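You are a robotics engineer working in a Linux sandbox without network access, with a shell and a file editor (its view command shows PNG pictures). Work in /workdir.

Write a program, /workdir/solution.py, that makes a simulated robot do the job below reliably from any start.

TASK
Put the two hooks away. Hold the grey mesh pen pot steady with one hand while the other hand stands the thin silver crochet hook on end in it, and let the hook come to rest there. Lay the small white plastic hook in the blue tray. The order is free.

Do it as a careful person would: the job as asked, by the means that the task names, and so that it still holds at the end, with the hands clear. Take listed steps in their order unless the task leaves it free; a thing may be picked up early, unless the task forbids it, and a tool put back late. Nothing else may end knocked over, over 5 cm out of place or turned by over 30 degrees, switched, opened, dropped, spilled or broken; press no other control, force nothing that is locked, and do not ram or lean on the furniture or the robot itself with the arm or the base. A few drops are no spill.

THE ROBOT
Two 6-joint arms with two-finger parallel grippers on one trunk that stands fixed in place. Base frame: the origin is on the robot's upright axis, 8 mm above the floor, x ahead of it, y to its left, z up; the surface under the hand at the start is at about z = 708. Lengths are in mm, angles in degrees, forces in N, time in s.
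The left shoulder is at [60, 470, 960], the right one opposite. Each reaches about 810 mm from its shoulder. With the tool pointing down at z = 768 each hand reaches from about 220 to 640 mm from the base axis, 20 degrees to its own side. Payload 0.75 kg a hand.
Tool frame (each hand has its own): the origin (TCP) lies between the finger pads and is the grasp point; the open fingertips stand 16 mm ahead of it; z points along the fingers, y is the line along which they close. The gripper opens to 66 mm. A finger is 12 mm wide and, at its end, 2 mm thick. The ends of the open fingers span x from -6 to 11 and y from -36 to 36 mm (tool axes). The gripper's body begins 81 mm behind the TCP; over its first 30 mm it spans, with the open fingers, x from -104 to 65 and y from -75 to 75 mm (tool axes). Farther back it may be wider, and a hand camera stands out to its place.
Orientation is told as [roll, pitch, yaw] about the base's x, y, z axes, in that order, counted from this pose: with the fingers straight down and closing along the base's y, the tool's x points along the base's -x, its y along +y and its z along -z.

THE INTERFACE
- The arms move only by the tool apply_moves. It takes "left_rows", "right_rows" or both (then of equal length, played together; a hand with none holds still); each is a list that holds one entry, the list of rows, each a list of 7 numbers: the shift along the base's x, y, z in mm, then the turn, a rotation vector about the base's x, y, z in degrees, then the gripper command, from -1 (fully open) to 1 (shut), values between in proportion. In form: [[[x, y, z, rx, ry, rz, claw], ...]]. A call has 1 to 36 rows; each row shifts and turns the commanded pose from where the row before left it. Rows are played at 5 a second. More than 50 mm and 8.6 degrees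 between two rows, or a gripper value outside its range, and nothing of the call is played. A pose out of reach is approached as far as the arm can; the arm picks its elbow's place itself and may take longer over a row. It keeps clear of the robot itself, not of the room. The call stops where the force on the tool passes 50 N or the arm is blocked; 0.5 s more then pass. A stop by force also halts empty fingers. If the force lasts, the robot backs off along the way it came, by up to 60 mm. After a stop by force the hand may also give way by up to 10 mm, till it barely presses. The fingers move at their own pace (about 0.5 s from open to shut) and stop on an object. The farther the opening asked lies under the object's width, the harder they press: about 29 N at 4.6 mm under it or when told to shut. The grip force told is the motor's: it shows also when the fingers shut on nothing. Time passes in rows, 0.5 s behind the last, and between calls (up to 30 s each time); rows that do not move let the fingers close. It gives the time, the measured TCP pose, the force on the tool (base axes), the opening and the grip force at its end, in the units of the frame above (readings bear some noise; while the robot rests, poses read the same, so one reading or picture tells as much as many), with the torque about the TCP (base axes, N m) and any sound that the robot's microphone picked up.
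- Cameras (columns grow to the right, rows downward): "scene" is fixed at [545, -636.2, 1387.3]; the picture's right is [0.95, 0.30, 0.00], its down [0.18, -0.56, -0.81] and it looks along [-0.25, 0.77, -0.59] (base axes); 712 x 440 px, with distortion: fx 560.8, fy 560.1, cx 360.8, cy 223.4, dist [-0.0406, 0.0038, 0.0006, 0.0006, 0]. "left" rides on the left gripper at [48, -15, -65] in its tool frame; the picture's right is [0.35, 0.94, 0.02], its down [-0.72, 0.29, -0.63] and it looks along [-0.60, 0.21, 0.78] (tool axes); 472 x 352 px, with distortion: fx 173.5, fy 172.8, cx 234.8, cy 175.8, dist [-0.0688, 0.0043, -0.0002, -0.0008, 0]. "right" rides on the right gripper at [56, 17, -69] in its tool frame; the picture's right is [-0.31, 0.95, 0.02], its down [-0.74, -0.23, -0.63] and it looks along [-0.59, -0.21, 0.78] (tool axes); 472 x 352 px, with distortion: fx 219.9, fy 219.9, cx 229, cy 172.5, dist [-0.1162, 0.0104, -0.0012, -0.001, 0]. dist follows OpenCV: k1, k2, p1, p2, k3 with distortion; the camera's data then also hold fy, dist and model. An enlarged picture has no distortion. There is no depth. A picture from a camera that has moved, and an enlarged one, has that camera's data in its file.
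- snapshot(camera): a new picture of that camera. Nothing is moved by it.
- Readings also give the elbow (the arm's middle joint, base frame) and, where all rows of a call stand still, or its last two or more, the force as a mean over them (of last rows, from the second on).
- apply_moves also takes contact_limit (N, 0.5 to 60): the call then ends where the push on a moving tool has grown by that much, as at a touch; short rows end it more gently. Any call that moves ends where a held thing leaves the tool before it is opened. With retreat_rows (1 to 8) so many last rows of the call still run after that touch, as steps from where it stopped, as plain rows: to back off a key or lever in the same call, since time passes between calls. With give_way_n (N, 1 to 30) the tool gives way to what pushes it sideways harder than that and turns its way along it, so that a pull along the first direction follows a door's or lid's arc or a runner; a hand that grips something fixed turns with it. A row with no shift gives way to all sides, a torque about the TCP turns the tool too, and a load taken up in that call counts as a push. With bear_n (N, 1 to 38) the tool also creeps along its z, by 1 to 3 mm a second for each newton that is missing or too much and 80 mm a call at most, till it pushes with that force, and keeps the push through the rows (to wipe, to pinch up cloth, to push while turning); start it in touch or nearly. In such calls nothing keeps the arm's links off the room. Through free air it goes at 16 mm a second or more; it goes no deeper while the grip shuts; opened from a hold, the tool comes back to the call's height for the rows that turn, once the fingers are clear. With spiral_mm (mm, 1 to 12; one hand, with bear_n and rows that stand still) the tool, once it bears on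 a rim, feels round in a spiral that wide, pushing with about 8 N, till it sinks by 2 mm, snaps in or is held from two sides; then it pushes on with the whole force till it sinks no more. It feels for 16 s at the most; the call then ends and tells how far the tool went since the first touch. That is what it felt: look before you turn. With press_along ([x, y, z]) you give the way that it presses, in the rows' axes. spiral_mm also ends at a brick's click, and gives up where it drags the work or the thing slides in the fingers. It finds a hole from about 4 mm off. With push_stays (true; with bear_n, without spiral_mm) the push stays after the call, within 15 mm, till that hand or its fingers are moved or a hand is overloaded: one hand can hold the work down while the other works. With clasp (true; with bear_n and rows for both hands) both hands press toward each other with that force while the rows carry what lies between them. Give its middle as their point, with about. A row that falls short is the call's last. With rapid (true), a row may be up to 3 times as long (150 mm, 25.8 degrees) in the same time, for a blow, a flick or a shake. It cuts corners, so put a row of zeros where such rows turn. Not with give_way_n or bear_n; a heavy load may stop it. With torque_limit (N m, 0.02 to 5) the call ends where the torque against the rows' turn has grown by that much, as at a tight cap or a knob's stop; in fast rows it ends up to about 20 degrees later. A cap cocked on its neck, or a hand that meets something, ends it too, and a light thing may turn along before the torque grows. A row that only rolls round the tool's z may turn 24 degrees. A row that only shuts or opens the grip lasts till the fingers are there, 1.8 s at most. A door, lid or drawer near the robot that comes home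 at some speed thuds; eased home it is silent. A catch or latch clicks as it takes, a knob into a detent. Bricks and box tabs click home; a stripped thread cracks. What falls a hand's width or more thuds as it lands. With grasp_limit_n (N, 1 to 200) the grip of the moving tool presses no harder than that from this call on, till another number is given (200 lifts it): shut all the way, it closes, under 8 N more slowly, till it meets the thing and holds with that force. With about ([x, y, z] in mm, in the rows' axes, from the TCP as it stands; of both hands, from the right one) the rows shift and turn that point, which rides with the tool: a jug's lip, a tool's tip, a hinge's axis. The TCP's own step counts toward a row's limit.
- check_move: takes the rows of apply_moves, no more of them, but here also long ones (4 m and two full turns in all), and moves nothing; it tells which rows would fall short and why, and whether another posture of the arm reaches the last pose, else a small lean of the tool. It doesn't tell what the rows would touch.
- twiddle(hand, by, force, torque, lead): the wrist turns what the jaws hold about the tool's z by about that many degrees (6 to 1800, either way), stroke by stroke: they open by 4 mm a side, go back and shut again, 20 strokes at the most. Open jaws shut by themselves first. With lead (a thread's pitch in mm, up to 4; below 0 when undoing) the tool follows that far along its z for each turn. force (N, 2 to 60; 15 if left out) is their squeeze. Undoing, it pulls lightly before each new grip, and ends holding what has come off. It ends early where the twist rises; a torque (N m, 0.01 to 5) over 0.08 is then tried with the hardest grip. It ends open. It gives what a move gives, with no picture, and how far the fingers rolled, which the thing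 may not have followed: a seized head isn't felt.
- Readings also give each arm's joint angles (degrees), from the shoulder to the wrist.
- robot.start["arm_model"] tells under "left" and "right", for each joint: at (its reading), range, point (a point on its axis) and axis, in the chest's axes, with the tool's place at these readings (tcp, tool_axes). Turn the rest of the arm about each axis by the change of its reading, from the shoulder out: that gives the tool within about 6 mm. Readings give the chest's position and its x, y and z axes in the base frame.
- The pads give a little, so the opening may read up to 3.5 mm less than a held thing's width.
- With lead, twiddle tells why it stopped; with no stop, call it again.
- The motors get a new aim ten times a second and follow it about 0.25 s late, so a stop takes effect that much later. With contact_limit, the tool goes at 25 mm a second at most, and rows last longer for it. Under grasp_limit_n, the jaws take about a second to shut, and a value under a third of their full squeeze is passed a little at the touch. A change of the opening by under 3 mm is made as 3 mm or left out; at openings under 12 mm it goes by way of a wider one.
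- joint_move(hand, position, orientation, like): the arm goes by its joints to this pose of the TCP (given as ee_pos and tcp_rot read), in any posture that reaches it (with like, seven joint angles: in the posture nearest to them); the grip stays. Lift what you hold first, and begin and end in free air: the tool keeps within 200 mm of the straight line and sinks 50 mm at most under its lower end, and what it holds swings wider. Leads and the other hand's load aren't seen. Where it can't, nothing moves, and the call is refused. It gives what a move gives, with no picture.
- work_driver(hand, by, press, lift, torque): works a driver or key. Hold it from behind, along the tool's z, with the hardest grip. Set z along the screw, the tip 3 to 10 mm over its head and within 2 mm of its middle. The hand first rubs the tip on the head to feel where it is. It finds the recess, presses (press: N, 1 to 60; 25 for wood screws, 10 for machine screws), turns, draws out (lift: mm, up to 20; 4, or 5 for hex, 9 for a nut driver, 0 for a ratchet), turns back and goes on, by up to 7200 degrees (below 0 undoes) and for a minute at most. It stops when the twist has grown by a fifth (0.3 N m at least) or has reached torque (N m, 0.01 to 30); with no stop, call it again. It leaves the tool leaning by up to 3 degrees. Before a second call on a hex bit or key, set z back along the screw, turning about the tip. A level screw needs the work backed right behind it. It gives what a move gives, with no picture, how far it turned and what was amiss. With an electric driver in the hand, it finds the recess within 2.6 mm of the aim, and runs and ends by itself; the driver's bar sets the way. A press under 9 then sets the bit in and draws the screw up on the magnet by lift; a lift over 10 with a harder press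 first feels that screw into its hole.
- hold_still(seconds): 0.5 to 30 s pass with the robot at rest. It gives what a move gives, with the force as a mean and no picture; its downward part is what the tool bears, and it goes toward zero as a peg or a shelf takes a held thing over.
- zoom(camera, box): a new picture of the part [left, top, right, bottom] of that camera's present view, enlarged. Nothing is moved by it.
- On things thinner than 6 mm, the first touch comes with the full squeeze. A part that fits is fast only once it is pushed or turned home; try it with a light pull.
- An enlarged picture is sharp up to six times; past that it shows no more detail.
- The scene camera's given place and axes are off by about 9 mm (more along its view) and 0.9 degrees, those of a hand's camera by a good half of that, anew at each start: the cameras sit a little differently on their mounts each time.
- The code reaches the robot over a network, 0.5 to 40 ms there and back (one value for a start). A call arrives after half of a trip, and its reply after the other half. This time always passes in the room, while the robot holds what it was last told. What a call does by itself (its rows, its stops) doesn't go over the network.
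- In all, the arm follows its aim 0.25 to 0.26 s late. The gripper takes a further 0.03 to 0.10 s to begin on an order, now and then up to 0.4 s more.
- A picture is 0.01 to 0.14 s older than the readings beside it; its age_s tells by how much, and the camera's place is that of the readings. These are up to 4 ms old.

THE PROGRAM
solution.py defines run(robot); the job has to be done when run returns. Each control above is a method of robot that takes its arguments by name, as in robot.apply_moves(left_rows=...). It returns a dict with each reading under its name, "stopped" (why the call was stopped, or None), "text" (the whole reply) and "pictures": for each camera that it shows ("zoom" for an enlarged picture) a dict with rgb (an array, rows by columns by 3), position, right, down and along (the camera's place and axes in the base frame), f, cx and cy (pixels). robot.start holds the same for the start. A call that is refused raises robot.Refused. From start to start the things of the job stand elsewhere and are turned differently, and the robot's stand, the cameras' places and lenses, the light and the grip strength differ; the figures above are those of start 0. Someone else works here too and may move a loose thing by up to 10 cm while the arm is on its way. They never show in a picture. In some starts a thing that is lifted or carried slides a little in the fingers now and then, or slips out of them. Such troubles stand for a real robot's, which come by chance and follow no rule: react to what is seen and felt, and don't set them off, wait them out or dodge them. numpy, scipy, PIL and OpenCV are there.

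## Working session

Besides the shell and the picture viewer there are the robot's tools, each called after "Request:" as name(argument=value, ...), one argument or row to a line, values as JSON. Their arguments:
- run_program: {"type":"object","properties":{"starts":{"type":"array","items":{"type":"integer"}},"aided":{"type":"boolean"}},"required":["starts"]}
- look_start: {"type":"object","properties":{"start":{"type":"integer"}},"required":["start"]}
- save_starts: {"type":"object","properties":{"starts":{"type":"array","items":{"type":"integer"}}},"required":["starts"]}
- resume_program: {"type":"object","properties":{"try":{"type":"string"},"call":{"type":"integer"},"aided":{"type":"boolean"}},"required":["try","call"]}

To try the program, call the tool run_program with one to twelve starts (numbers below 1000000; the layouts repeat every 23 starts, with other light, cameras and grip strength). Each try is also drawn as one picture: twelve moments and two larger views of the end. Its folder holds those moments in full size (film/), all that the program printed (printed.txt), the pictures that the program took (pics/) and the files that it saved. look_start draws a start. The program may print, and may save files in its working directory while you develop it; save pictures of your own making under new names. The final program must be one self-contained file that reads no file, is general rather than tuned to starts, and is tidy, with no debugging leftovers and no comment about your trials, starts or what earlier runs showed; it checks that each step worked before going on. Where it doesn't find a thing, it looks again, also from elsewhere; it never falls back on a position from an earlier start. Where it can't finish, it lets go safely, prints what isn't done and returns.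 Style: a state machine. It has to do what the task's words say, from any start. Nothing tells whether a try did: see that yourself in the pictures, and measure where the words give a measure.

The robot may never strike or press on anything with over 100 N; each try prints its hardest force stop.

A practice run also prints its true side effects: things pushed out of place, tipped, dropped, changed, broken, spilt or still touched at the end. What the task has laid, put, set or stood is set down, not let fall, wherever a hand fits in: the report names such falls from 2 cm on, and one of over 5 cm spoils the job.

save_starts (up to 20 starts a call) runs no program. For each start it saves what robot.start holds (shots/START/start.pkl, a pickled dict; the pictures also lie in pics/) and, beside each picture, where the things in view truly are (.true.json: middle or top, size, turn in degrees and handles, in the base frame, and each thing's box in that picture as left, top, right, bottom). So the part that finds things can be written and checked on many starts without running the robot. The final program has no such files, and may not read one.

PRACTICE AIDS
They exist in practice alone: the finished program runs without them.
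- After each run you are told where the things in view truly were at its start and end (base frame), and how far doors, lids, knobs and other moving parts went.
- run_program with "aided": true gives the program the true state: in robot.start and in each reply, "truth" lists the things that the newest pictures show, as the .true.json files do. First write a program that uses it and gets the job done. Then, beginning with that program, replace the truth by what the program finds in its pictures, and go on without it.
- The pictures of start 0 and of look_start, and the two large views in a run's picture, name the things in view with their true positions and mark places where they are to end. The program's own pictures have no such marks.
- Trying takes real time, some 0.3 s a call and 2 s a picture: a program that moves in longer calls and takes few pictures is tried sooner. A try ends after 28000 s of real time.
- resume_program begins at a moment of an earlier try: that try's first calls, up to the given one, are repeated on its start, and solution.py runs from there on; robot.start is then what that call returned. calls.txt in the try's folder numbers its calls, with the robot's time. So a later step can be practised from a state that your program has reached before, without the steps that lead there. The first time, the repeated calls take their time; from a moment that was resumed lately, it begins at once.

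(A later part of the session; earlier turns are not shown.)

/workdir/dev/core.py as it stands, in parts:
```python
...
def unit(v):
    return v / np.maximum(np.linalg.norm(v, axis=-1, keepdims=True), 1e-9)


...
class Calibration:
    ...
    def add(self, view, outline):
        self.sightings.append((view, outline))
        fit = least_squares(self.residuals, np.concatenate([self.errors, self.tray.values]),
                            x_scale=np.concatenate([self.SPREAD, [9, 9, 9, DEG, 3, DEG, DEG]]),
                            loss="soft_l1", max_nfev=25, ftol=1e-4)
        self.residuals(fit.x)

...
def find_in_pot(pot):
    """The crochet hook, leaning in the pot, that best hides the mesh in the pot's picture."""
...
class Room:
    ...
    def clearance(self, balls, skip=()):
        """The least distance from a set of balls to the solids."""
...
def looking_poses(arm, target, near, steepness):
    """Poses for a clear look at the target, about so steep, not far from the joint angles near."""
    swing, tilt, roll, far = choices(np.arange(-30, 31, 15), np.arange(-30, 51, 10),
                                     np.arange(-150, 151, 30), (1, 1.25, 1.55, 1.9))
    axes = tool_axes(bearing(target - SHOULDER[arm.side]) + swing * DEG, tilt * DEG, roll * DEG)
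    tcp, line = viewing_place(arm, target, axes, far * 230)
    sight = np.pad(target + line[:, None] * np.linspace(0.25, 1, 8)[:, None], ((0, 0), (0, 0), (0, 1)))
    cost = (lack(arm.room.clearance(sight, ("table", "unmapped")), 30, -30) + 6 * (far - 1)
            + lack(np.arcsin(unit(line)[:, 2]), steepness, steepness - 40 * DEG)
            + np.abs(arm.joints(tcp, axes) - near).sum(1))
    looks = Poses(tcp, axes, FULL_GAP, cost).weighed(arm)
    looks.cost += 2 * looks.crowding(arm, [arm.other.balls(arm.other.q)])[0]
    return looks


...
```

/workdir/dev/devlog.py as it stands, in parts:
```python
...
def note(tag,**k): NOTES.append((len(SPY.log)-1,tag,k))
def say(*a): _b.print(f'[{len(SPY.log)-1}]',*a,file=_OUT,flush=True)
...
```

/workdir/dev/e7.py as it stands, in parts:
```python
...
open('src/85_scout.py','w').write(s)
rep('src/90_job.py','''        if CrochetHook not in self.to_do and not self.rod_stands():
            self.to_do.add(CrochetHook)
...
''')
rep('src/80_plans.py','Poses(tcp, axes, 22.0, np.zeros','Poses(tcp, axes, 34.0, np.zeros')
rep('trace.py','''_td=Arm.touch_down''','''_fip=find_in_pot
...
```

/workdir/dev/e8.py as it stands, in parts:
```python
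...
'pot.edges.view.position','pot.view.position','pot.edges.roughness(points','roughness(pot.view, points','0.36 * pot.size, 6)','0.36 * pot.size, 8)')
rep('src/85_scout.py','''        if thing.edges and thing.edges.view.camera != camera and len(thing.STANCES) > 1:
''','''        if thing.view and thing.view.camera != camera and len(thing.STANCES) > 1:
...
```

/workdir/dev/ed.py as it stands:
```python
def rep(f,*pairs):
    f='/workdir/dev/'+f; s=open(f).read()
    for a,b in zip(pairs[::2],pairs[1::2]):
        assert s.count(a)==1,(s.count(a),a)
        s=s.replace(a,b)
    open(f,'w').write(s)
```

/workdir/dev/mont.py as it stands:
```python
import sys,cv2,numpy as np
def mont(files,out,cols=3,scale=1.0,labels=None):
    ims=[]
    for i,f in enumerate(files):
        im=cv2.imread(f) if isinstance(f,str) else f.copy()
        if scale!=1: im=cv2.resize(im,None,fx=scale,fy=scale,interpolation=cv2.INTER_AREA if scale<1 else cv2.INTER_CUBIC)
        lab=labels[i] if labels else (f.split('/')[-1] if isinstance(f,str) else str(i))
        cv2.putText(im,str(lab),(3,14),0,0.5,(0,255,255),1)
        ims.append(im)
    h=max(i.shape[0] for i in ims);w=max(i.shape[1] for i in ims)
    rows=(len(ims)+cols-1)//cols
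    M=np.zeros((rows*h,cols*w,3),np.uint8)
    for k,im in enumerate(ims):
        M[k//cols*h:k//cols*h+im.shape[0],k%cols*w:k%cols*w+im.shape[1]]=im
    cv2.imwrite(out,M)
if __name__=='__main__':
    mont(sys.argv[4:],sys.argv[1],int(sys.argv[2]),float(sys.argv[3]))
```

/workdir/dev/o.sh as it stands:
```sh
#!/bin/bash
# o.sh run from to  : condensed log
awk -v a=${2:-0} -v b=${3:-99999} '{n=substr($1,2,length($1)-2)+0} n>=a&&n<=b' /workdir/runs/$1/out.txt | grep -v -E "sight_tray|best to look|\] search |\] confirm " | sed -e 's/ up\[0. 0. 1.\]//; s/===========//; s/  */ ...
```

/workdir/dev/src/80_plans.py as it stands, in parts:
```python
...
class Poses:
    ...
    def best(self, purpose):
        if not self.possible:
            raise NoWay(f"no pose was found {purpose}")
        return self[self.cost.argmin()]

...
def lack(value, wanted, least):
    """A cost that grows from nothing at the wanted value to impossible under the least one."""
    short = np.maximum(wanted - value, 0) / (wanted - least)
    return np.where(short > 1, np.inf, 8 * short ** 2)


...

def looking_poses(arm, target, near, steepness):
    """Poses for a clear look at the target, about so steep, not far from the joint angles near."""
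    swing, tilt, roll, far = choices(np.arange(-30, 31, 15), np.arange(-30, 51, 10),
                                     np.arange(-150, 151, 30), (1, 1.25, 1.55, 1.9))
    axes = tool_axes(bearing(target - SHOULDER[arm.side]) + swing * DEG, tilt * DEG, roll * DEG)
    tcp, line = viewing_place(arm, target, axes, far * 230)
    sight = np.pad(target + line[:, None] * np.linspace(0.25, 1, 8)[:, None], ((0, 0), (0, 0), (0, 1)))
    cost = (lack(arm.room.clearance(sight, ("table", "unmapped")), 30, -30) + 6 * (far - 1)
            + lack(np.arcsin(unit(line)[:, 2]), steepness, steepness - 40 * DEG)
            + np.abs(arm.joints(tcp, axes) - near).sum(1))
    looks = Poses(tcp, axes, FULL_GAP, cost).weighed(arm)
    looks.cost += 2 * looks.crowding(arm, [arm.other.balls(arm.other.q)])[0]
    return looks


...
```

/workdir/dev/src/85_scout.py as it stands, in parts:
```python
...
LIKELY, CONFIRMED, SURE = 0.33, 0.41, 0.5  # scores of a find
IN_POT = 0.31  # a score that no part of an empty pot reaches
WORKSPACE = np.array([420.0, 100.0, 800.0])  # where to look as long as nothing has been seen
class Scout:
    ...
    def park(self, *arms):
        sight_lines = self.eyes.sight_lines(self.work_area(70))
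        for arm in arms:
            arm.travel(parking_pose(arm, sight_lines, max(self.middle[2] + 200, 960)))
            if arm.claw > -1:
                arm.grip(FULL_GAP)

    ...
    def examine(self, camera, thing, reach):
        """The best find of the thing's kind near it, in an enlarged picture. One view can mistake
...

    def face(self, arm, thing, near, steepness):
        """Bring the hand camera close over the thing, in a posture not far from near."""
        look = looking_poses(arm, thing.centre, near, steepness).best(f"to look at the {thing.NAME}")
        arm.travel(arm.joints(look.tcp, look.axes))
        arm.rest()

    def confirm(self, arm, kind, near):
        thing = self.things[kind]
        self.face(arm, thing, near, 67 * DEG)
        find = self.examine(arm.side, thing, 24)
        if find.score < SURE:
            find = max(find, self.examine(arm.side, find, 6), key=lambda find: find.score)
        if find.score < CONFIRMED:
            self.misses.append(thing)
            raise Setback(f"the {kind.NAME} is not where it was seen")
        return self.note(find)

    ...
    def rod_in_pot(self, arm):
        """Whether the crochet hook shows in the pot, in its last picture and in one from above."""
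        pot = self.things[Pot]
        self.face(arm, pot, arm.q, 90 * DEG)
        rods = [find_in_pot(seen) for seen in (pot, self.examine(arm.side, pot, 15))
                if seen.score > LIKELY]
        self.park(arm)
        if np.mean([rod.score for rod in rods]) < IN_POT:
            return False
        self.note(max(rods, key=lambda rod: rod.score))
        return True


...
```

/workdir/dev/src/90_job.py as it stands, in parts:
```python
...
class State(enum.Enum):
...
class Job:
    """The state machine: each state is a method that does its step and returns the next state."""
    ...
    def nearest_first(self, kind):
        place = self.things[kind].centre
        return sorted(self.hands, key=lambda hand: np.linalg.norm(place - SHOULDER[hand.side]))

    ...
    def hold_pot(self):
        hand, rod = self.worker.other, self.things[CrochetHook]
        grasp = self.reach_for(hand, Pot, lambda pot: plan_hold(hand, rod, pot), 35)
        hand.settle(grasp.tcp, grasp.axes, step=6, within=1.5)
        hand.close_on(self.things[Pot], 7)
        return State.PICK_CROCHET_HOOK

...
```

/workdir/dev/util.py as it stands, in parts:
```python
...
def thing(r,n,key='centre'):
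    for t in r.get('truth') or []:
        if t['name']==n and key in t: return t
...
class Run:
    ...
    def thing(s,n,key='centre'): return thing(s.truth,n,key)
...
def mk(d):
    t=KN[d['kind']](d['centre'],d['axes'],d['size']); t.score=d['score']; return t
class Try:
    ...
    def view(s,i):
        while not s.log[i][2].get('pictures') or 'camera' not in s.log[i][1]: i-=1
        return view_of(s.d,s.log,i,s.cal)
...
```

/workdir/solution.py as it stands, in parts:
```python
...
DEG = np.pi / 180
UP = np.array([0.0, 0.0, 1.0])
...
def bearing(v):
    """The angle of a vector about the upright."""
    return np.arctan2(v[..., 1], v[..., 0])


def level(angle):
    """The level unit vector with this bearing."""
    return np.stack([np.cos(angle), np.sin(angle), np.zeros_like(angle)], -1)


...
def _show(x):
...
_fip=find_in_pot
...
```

```bash
cd /workdir/dev && cat > t32.py <<'EOF'
from util import *
out=[]
for d in sorted(glob.glob('/workdir/runs/01[3-7]_*')+glob.glob('/workdir/runs/025_*')):
    try: r=Try(d)
    except Exception as e: print(d,e); continue
    stood=[i for i,t,k in r.notes if t=='stand_crochet_hook']
    stood=stood[0] if stood else 1e9
    seen=set()
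    for i,t,k in r.notes:
        res=k.get('result')
        if t=='examine' and res and res['kind']=='Pot' and res['score']>0.45 and i not in seen:
            seen.add(i); p=mk(res); p.view=r.view(i); rod=find_in_pot(p)
            el=np.degrees(np.arcsin(unit(p.view.position-p.centre)[2]))
            out.append((os.path.basename(d),i,p.view.camera,i>stood,el,rod.score))
pickle.dump(out,open('/workdir/tmp/inpot.pkl','wb'))
np.set_printoptions(precision=2)
for pos in (0,1):
    for cam in (0,1):
        s=np.sort([o[5] for o in out if o[3]==pos and (o[2]!='scene')==cam and not (pos and 'start57' in o[0])]); print(pos,'hand' if cam else 'scene',len(s),s[-14:] if not pos else s[:24])
EOF
timeout 550 python3 t32.py
```

```text
/workdir/runs/015_start12 [Errno 2] No such file or directory: '/workdir/runs/015_start12/log.pkl'
/workdir/runs/015_start22 [Errno 2] No such file or directory: '/workdir/runs/015_start22/log.pkl'
0 scene 113 [0.3  0.3  0.3  0.3  0.3  0.31 0.33 0.34 0.35 0.36 0.36 0.38 0.39 0.44]
0 hand 49 [0.22 0.22 0.22 0.23 0.23 0.23 0.24 0.25 0.25 0.25 0.25 0.26 0.27 0.28]
1 scene 45 [0.19 0.23 0.25 0.25 0.28 0.28 0.29 0.3  0.32 0.32 0.36 0.37 0.38 0.4  0.4  0.4  0.42 0.43 0.45 0.46 0.46 0.46 0.52 0.54]
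1 hand 47 [0.27 0.27 0.29 0.32 0.33 0.35 0.36 0.38 0.44 0.44 0.44 0.45 0.46 0.46 0.46 0.46 0.48 0.5  0.51 0.52 0.53 0.55 0.58 0.58]
```

```bash
cd /workdir/dev && ./o.sh 025_start61 40 400 150 | grep -v "best " | head -70
```

```text
[49] worst_misfit -> 0.8049885520348317 
[49] calibrate -> State.SURVEY t=91.6
[51] follow_tray scene -> True [422.8 246.5 730.6] L118.2 err [-0.2 2.5 0.3]
[59] examine scene 6 -> <pen pot [391.7 78.9 779.1] yaw0 s97.0 sc0.68 err [-4.3 4.9 2.1]> 
[60] examine scene 6 -> <pen pot [315.6 114.7 774.8] yaw0 s88.5 sc0.39 err [-80.4 40.7 -2.2]> 
[61] examine scene 6 -> <white hook [319.3 240.2 745.1] yaw-17 s97.0 sc0.84 err [-1.7 2.2 1.1]> 
[62] examine scene 6 -> <crochet hook [321.2 351. 732.9] yaw39 s97.0 sc0.74 err [-2.8 4. 1.9]> 
[62] survey -> State.CHOOSE t=92.9
[62] choose -> State.PICK_WHITE_HOOK t=92.9
[65] examine left 24 -> <white hook [320.4 242. 745.1] yaw-17 s97.0 sc0.69 err [-0.6 4. 1.1]> 
[68] last_look left WhiteHook -> <white hook [320.8 242.7 745.1] yaw-17 s97.0 sc0.85 err [-0.2 4.7 1.1]> 
[71] reach_for left WhiteHook 45 -> <pose [300.2 244.5 758.1] z[-0. -0. -1.] gap24 cost0.9> q[-44.1 17.7 125. 0.4 37.3 62.4]
[73] close_on 20 -> None gap 3.0 at [300.2 246.6 757. ]
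[74] pick_white_hook -> State.LAY_WHITE_HOOK t=139.2
[78] follow_tray left -> True [423.1 247. 730.6] L119.1 err [0.1 3. 0.3]
[87] touch_down True off [ 0.7 -0.1 1.2] steps [ 3.2 1.7 3.4 1.7 2.8 2.2 1. -0. ] F [ 6.1 6.1 5.7 4.8 4.8 4.6 6.3 8.9 12.6]
[92] lay_white_hook -> State.SURVEY t=160.4
[96] follow_tray scene -> True [424.5 246.3 730.6] L119.2 err [0.5 2.3 0.3]
[97] examine scene 15 -> <pen pot [391.7 79. 779. ] yaw0 s96.9 sc0.67 err [-4.3 5. 2. ]> 
[98] examine scene 15 -> <white hook [425.7 243.7 745.1] yaw-17 s96.9 sc0.45 err [ 1.7 1.7 -3.9]> 
[106] examine scene 6 -> <white hook [293.1 91.2 745.1] yaw-9 s96.9 sc0.12 err [-130.9 -150.8 -3.9]> 
[107] examine scene 6 -> <white hook [ 336.4 -115.4 745.1] yaw-18 s96.9 sc0.22 err [ -87.6 -357.4 -3.9]> 
[108] examine scene 6 -> <white hook [390.1 226.5 745.1] yaw79 s96.9 sc0.25 err [-33.9 -15.5 -3.9]> 
[109] examine scene 6 -> <white hook [389.8 224.4 745.1] yaw-103 s96.9 sc0.26 err [-34.2 -17.6 -3.9]> 
[110] examine scene 6 -> <white hook [377.1 200.3 752.7] yaw167 up[1. 0. 0.] s96.9 sc0.25 err [-46.9 -41.7 3.7]> 
[111] examine scene 6 -> <white hook [699.2 650.8 739.5] yaw14 up[-0.3 0. -1. ] s96.9 sc0.20 err [275.2 408.8 -9.5]> 
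[112] examine scene 15 -> <crochet hook [320.9 351. 732.9] yaw40 s96.9 sc0.66 err [-3.1 4. 1.9]> 
[115] examine left 15 -> <white hook [425.8 243.7 745.1] yaw-17 s96.9 sc0.56 err [ 1.8 1.7 -3.9]> 
[115] survey -> State.CHOOSE t=214.5
[115] choose -> State.HOLD_POT t=214.5
[118] examine right 24 -> <pen pot [396.7 74.3 778.7] yaw0 s96.2 sc0.69 err [0.7 0.3 1.7]> 
[122] last_look right Pot -> <pen pot [397.2 75.8 778.7] yaw0 s96.2 sc0.74 err [1.2 1.8 1.7]> 
[125] reach_for right Pot 35 -> <pose [390.1 40.2 828.4] z[ 0.5 -0. -0.9] gap28 cost4.0> q[ 65.7 50.2 54.9 -30.2 64.9 -103.3]
[127] close_on 7 -> None gap 3.5 at [389.6 40.7 826.8]
[127] hold_pot -> State.PICK_CROCHET_HOOK t=235.6
[130] examine left 24 -> <crochet hook [321. 351.1 732.9] yaw40 s96.2 sc0.64 err [-3. 4.1 1.9]> 
[133] last_look left CrochetHook -> <crochet hook [323.8 348.9 732.9] yaw39 s96.2 sc0.72 err [-0.2 1.9 1.9]> 
[135] reach_for left CrochetHook 35 -> <pose [364.1 381.3 745.7] z[-0.3 -0.3 -0.9] gap24 cost3.3> q[ -6.7 28. 117.1 -20.9 54.5 -30.5]
[144] touch_down True off [ 2.4 0.4 -0.3] steps [11.8 2.1 2.5 1.7 1.6 4. 0.2 0.1 -0. ] F [ 6.9 6.2 5.6 5.4 5.7 6.3 9.9 18.5 16.5]
[145] close_on 200 -> None gap 3.6 at [362.5 387.1 745.1]
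[146] pick_crochet_hook -> State.STAND_CROCHET_HOOK t=254.2
[151] peek above rod err [-4.3 4.7 0.1] [849.0, 973.0] pot [394.0, 75.0, 777.0] 72.0 0 gap 3.6
[164] touch_down True off [-0.4 -2.1 -0.5] steps [ 2.7 3.3 1.9 2.7 1.8 2.7 2.6 2.2 2.3 2.2 0.1 -0. ] F [ 4.7 5. 5.2 5.2 5.1 6.8 6.6 8.3 7.1 7.8 8.1 10
[171] stand_crochet_hook -> State.RELEASE_POT t=289.8
[177] release_pot -> State.SURVEY t=303.5
[180] follow_tray scene -> True [424.1 245.8 730.6] L118.2 err [0.1 1.8 0.3]
[181] examine scene 15 -> <pen pot [392.8 84.4 779.1] yaw0 s97.1 sc0.66 err [-4.2 4.4 2.1]> 
[182] examine scene 15 -> <white hook [425.7 243.6 745.1] yaw-17 s96.9 sc0.41 err [ 1.7 1.6 -3.9]> 
[190] examine scene 6 -> <white hook [390.1 226.6 745.2] yaw-102 s97.1 sc0.28 err [-33.9 -15.4 -3.8]> 
[191] examine scene 6 -> <white hook [456.6 184.1 745.2] yaw-13 s97.1 sc0.21 err [ 32.6 -57.9 -3.8]> 
[192] examine scene 6 -> <white hook [391.8 276.8 738.3] yaw-98 up[ 0. -1. 0.] s97.1 sc0.11 err [-32.2 34.8 -10.7]> 
[193] examine scene 6 -> <white hook [700.4 651.1 739.5] yaw14 up[-0.3 0. -1. ] s97.1 sc0.20 err [276.4 409.1 -9.5]> 
[194] examine scene 6 -> <white hook [403.8 303.9 739.5] yaw-10 up[-0.3 0. -1. ] s97.1 sc0.20 err [-20.2 61.9 -9.5]> 
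[195] examine scene 6 -> <white hook [419.3 193.7 752.7] yaw169 up[1. 0. 0.] s97.1 sc0.16 err [ -4.7 -48.3 3.7]> 
[198] examine left 15 -> <white hook [423.5 243.7 745.2] yaw-17 s97.1 sc0.56 err [-0.5 1.7 -3.8]> 
[201] examine left 15 -> <pen pot [394.3 81.8 778.8] yaw0 s96.5 sc0.78 err [-2.7 1.8 1.8]> 
[201] in_pot scene <crochet hook [421.9 75.1 794.7] yaw12 up[1. 0. 0.1] s97.1 sc0.55 err [-1.1 3.1 1.7]>
[201] in_pot left <crochet hook [426.2 72.7 794.8] yaw31 up[1. 0. 0.1] s96.5 sc0.58 err [3.2 0.7 1.8]>
[202] rod_in_pot left -> True 
[202] survey -> State.CHOOSE t=366.5
[202] choose -> State.DONE t=366.5
[202] real 587 cpu 147 rss 255
```

```bash
cd /workdir/dev && cat build.py && cat devlog.py | head -50 && python3 - <<'EOF'
from ed import rep
rep('src/80_plans.py',
'''def looking_poses(arm, target, near, steepness):
    """Poses for a clear look at the target, about so steep, not far from the joint angles near."""''',
'''def looking_poses(arm, target, near, side, leeway):
    """Poses for a clear look at the target from this side (a direction), give or take the
    leeway, not far from the joint angles near."""''',
'''            + lack(np.arcsin(unit(line)[:, 2]), steepness, steepness - 40 * DEG)
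''','''            + lack(leeway - np.arccos(np.clip(unit(line) @ unit(side), -1, 1)), 0, -40 * DEG)
''')
rep('src/85_scout.py',
'''    def face(self, arm, thing, near, steepness):
        """Bring the hand camera close over the thing, in a posture not far from near."""
        look = looking_poses(arm, thing.centre, near, steepness).best(f"to look at the {thing.NAME}")
''','''    def face(self, arm, thing, near, side=UP, leeway=23 * DEG):
        """Bring the hand camera close over the thing, in a posture not far from near."""
        look = looking_poses(arm, thing.centre, near, side, leeway).best(f"to see the {thing.NAME}")
''',
'self.face(arm, thing, near, 67 * DEG)','self.face(arm, thing, near)',
'''        """Whether the crochet hook shows in the pot, in its last picture and in one from above."""
        pot = self.things[Pot]
        self.face(arm, pot, arm.q, 90 * DEG)
        rods = [find_in_pot(seen) for seen in (pot, self.examine(arm.side, pot, 15))
                if seen.score > LIKELY]
        self.park(arm)
        if np.mean([rod.score for rod in rods]) < IN_POT:
            return False
        self.note(max(rods, key=lambda rod: rod.score))
        return True
''','''        """Whether the crochet hook stands in the pot. It shows only in front of the far wall's
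        mesh, so the hand looks in from one side after the other."""
        pot = self.things[Pot]
        lean = bearing(self.things.get(CrochetHook, pot).centre - pot.centre)
        for aside in level(lean + np.array([180, 60, 300]) * DEG):
            self.face(arm, pot, arm.q, UP + 0.6 * aside, -12 * DEG)
            seen = self.examine(arm.side, pot, 15)
            rod = find_in_pot(seen)
            stands = seen.score > CONFIRMED and rod.score > IN_POT
            if stands:
                self.note(rod)
                break
        self.park(arm)
        return stands
''',
'IN_POT = 0.31  # a score that no part of an empty pot reaches','IN_POT = 0.36  # how much of the mesh\'s pattern the crochet hook has to hide')
rep('src/90_job.py',
'''        hand, rod = self.worker.other, self.things[CrochetHook]
''','''        hand, rod = self.worker.other, self.things[CrochetHook]
        if rod.score < SURE:
            rod = self.scout.confirm(self.worker, CrochetHook, self.worker.q)
            self.scout.park(self.worker)
''')
EOF
cat > sides.py <<'EOF'

def _sides(job,tag):
    s=job.scout; arm=job.nearest_first(Pot)[0]; pot=s.things[Pot]
    lean = bearing(s.things.get(CrochetHook, pot).centre - pot.centre)
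    for a in (180,60,300):
        want=unit(UP+0.6*level(lean+a*DEG))
        try: s.face(arm,pot,arm.q,want,-12*DEG)
        except Setback as e: say('side',tag,a,'fail',e); continue
        seen=s.examine(arm.side,pot,15); rod=_fip(seen); d=seen.view.position-seen.centre
        say('side',tag,a,arm.side,f'off{np.arccos(unit(d)@want)/DEG:.0f} el{np.arcsin(unit(d)[2])/DEG:.0f} d{np.linalg.norm(d):.0f} pot{seen.score:.2f}',_show(rod)); note('side',tag=tag,a=a,result=seen)
    s.park(arm)
_ch=Job.choose
def _ch2(s):
    if not hasattr(s,'_e'): s._e=1; _sides(s,'empty')
    r=_ch(s)
    if r is State.DONE: _sides(s,'full')
    return r
Job.choose=_ch2
EOF
python3 build.py && python3 build.py devlog trace sides && python3 -c "import ast;ast.parse(open('/workdir/solution.py').read())"; grep -n "def note" -A4 devlog.py
```

```text
import glob,sys
src=''.join(open(f).read() for f in sorted(glob.glob('/workdir/dev/src/*.py')))
src=src.rstrip('\n')+'\n'
open('/workdir/dev/core.py','w').write(src)
if len(sys.argv)>1:
    extra=''.join('\n\n'+open('/workdir/dev/'+a+'.py').read() for a in sys.argv[1:] if a!='final')
    open('/workdir/solution.py','w').write(src+extra)
# ---- development wrapper (not part of the final program)
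import pickle as _pickle, time as _time, builtins as _b
_run=run
class _Spy:
    def __init__(s,robot): s._r=robot; s.start=robot.start; s.Refused=robot.Refused; s.log=[('start',{},_strip(robot.start))]
    def __getattr__(s,n):
        def f(**k):
            try: r=getattr(s._r,n)(**k)
            except Exception as e:
                s.log.append((n,k,{'refused':str(e)})); raise
            s.log.append((n,k,_strip(r))); return r
        return f
def _strip(r): return dict(r,pictures={c:{k:v for k,v in p.items() if k!='rgb'} for c,p in r.get('pictures',{}).items()})
NOTES=[]
def note(tag,**k): NOTES.append((len(SPY.log)-1,tag,k))
def say(*a): _b.print(f'[{len(SPY.log)-1}]',*a,file=_OUT,flush=True)
def run(robot):
    global SPY,_OUT
    np.set_printoptions(precision=1,suppress=True,linewidth=200)
    SPY=_Spy(robot); _OUT=open('out.txt','w'); t0=_time.time()
    try: _run(SPY)
    finally:
        say('real',round(_time.time()-t0),'cpu',round(_time.process_time()),'rss',__import__('resource').getrusage(0).ru_maxrss>>10)
        _pickle.dump((SPY.log,NOTES),open('log.pkl','wb'))
15:def note(tag,**k): NOTES.append((len(SPY.log)-1,tag,k))
16-def say(*a): _b.print(f'[{len(SPY.log)-1}]',*a,file=_OUT,flush=True)
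17-def run(robot):
18-    global SPY,_OUT
19-    np.set_printoptions(precision=1,suppress=True,linewidth=200)
```

```bash
cd /workdir/dev && python3 - <<'EOF'
from ed import rep
rep('src/80_plans.py',
'''    """Poses for a clear look at the target from this side (a direction), give or take the
    leeway, not far from the joint angles near."""''',
'''    """Poses for a clear look at the target, not far from the joint angles near. The leeway tells
    by what angles the look should and must keep to the side (a direction) that is asked for."""''',
'''            + lack(leeway - np.arccos(np.clip(unit(line) @ unit(side), -1, 1)), 0, -40 * DEG)
''','''            + lack(-astray, -leeway[0], -leeway[1])
''',
'''    cost = (lack(arm.room.clearance(sight,''','''    astray = np.arccos(np.clip(unit(line) @ unit(side), -1, 1))
    cost = (lack(arm.room.clearance(sight,''')
rep('src/85_scout.py',
'leeway=23 * DEG','leeway=(23 * DEG, 63 * DEG)',
'''        for aside in level(lean + np.array([180, 60, 300]) * DEG):
            self.face(arm, pot, arm.q, UP + 0.6 * aside, -12 * DEG)
            seen = self.examine(arm.side, pot, 15)
            rod = find_in_pot(seen)
            stands = seen.score > CONFIRMED and rod.score > IN_POT
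            if stands:
                self.note(rod)
                break
        self.park(arm)
        return stands
''','''        stands = any(self.look_into(arm, pot, UP + 0.6 * aside)
                     for aside in level(lean + np.array([180, 60, 300]) * DEG))
        self.park(arm)
        return stands

    def look_into(self, arm, pot, side):
        """Whether the crochet hook shows in the pot from this side."""
        try:
            self.face(arm, pot, arm.q, side, (0, 25 * DEG))
        except NoWay:
            return False
        pot = self.examine(arm.side, pot, 15)
        rod = find_in_pot(pot)
        if pot.score < CONFIRMED or rod.score < IN_POT:
            return False
        self.note(rod)
        return True
''')
rep('sides.py','-12*DEG','(0,25*DEG)','tag=tag','kind=tag')
EOF
python3 build.py && python3 build.py devlog trace sides && python3 lint.py core.py
```

```text
undefined set()
unused ['__lt__', '__getitem__']
unused attrs []
unknown self attrs set()
long [511, 611, 1275, 1435, 1646, 1809, 1935] lines 1988
```

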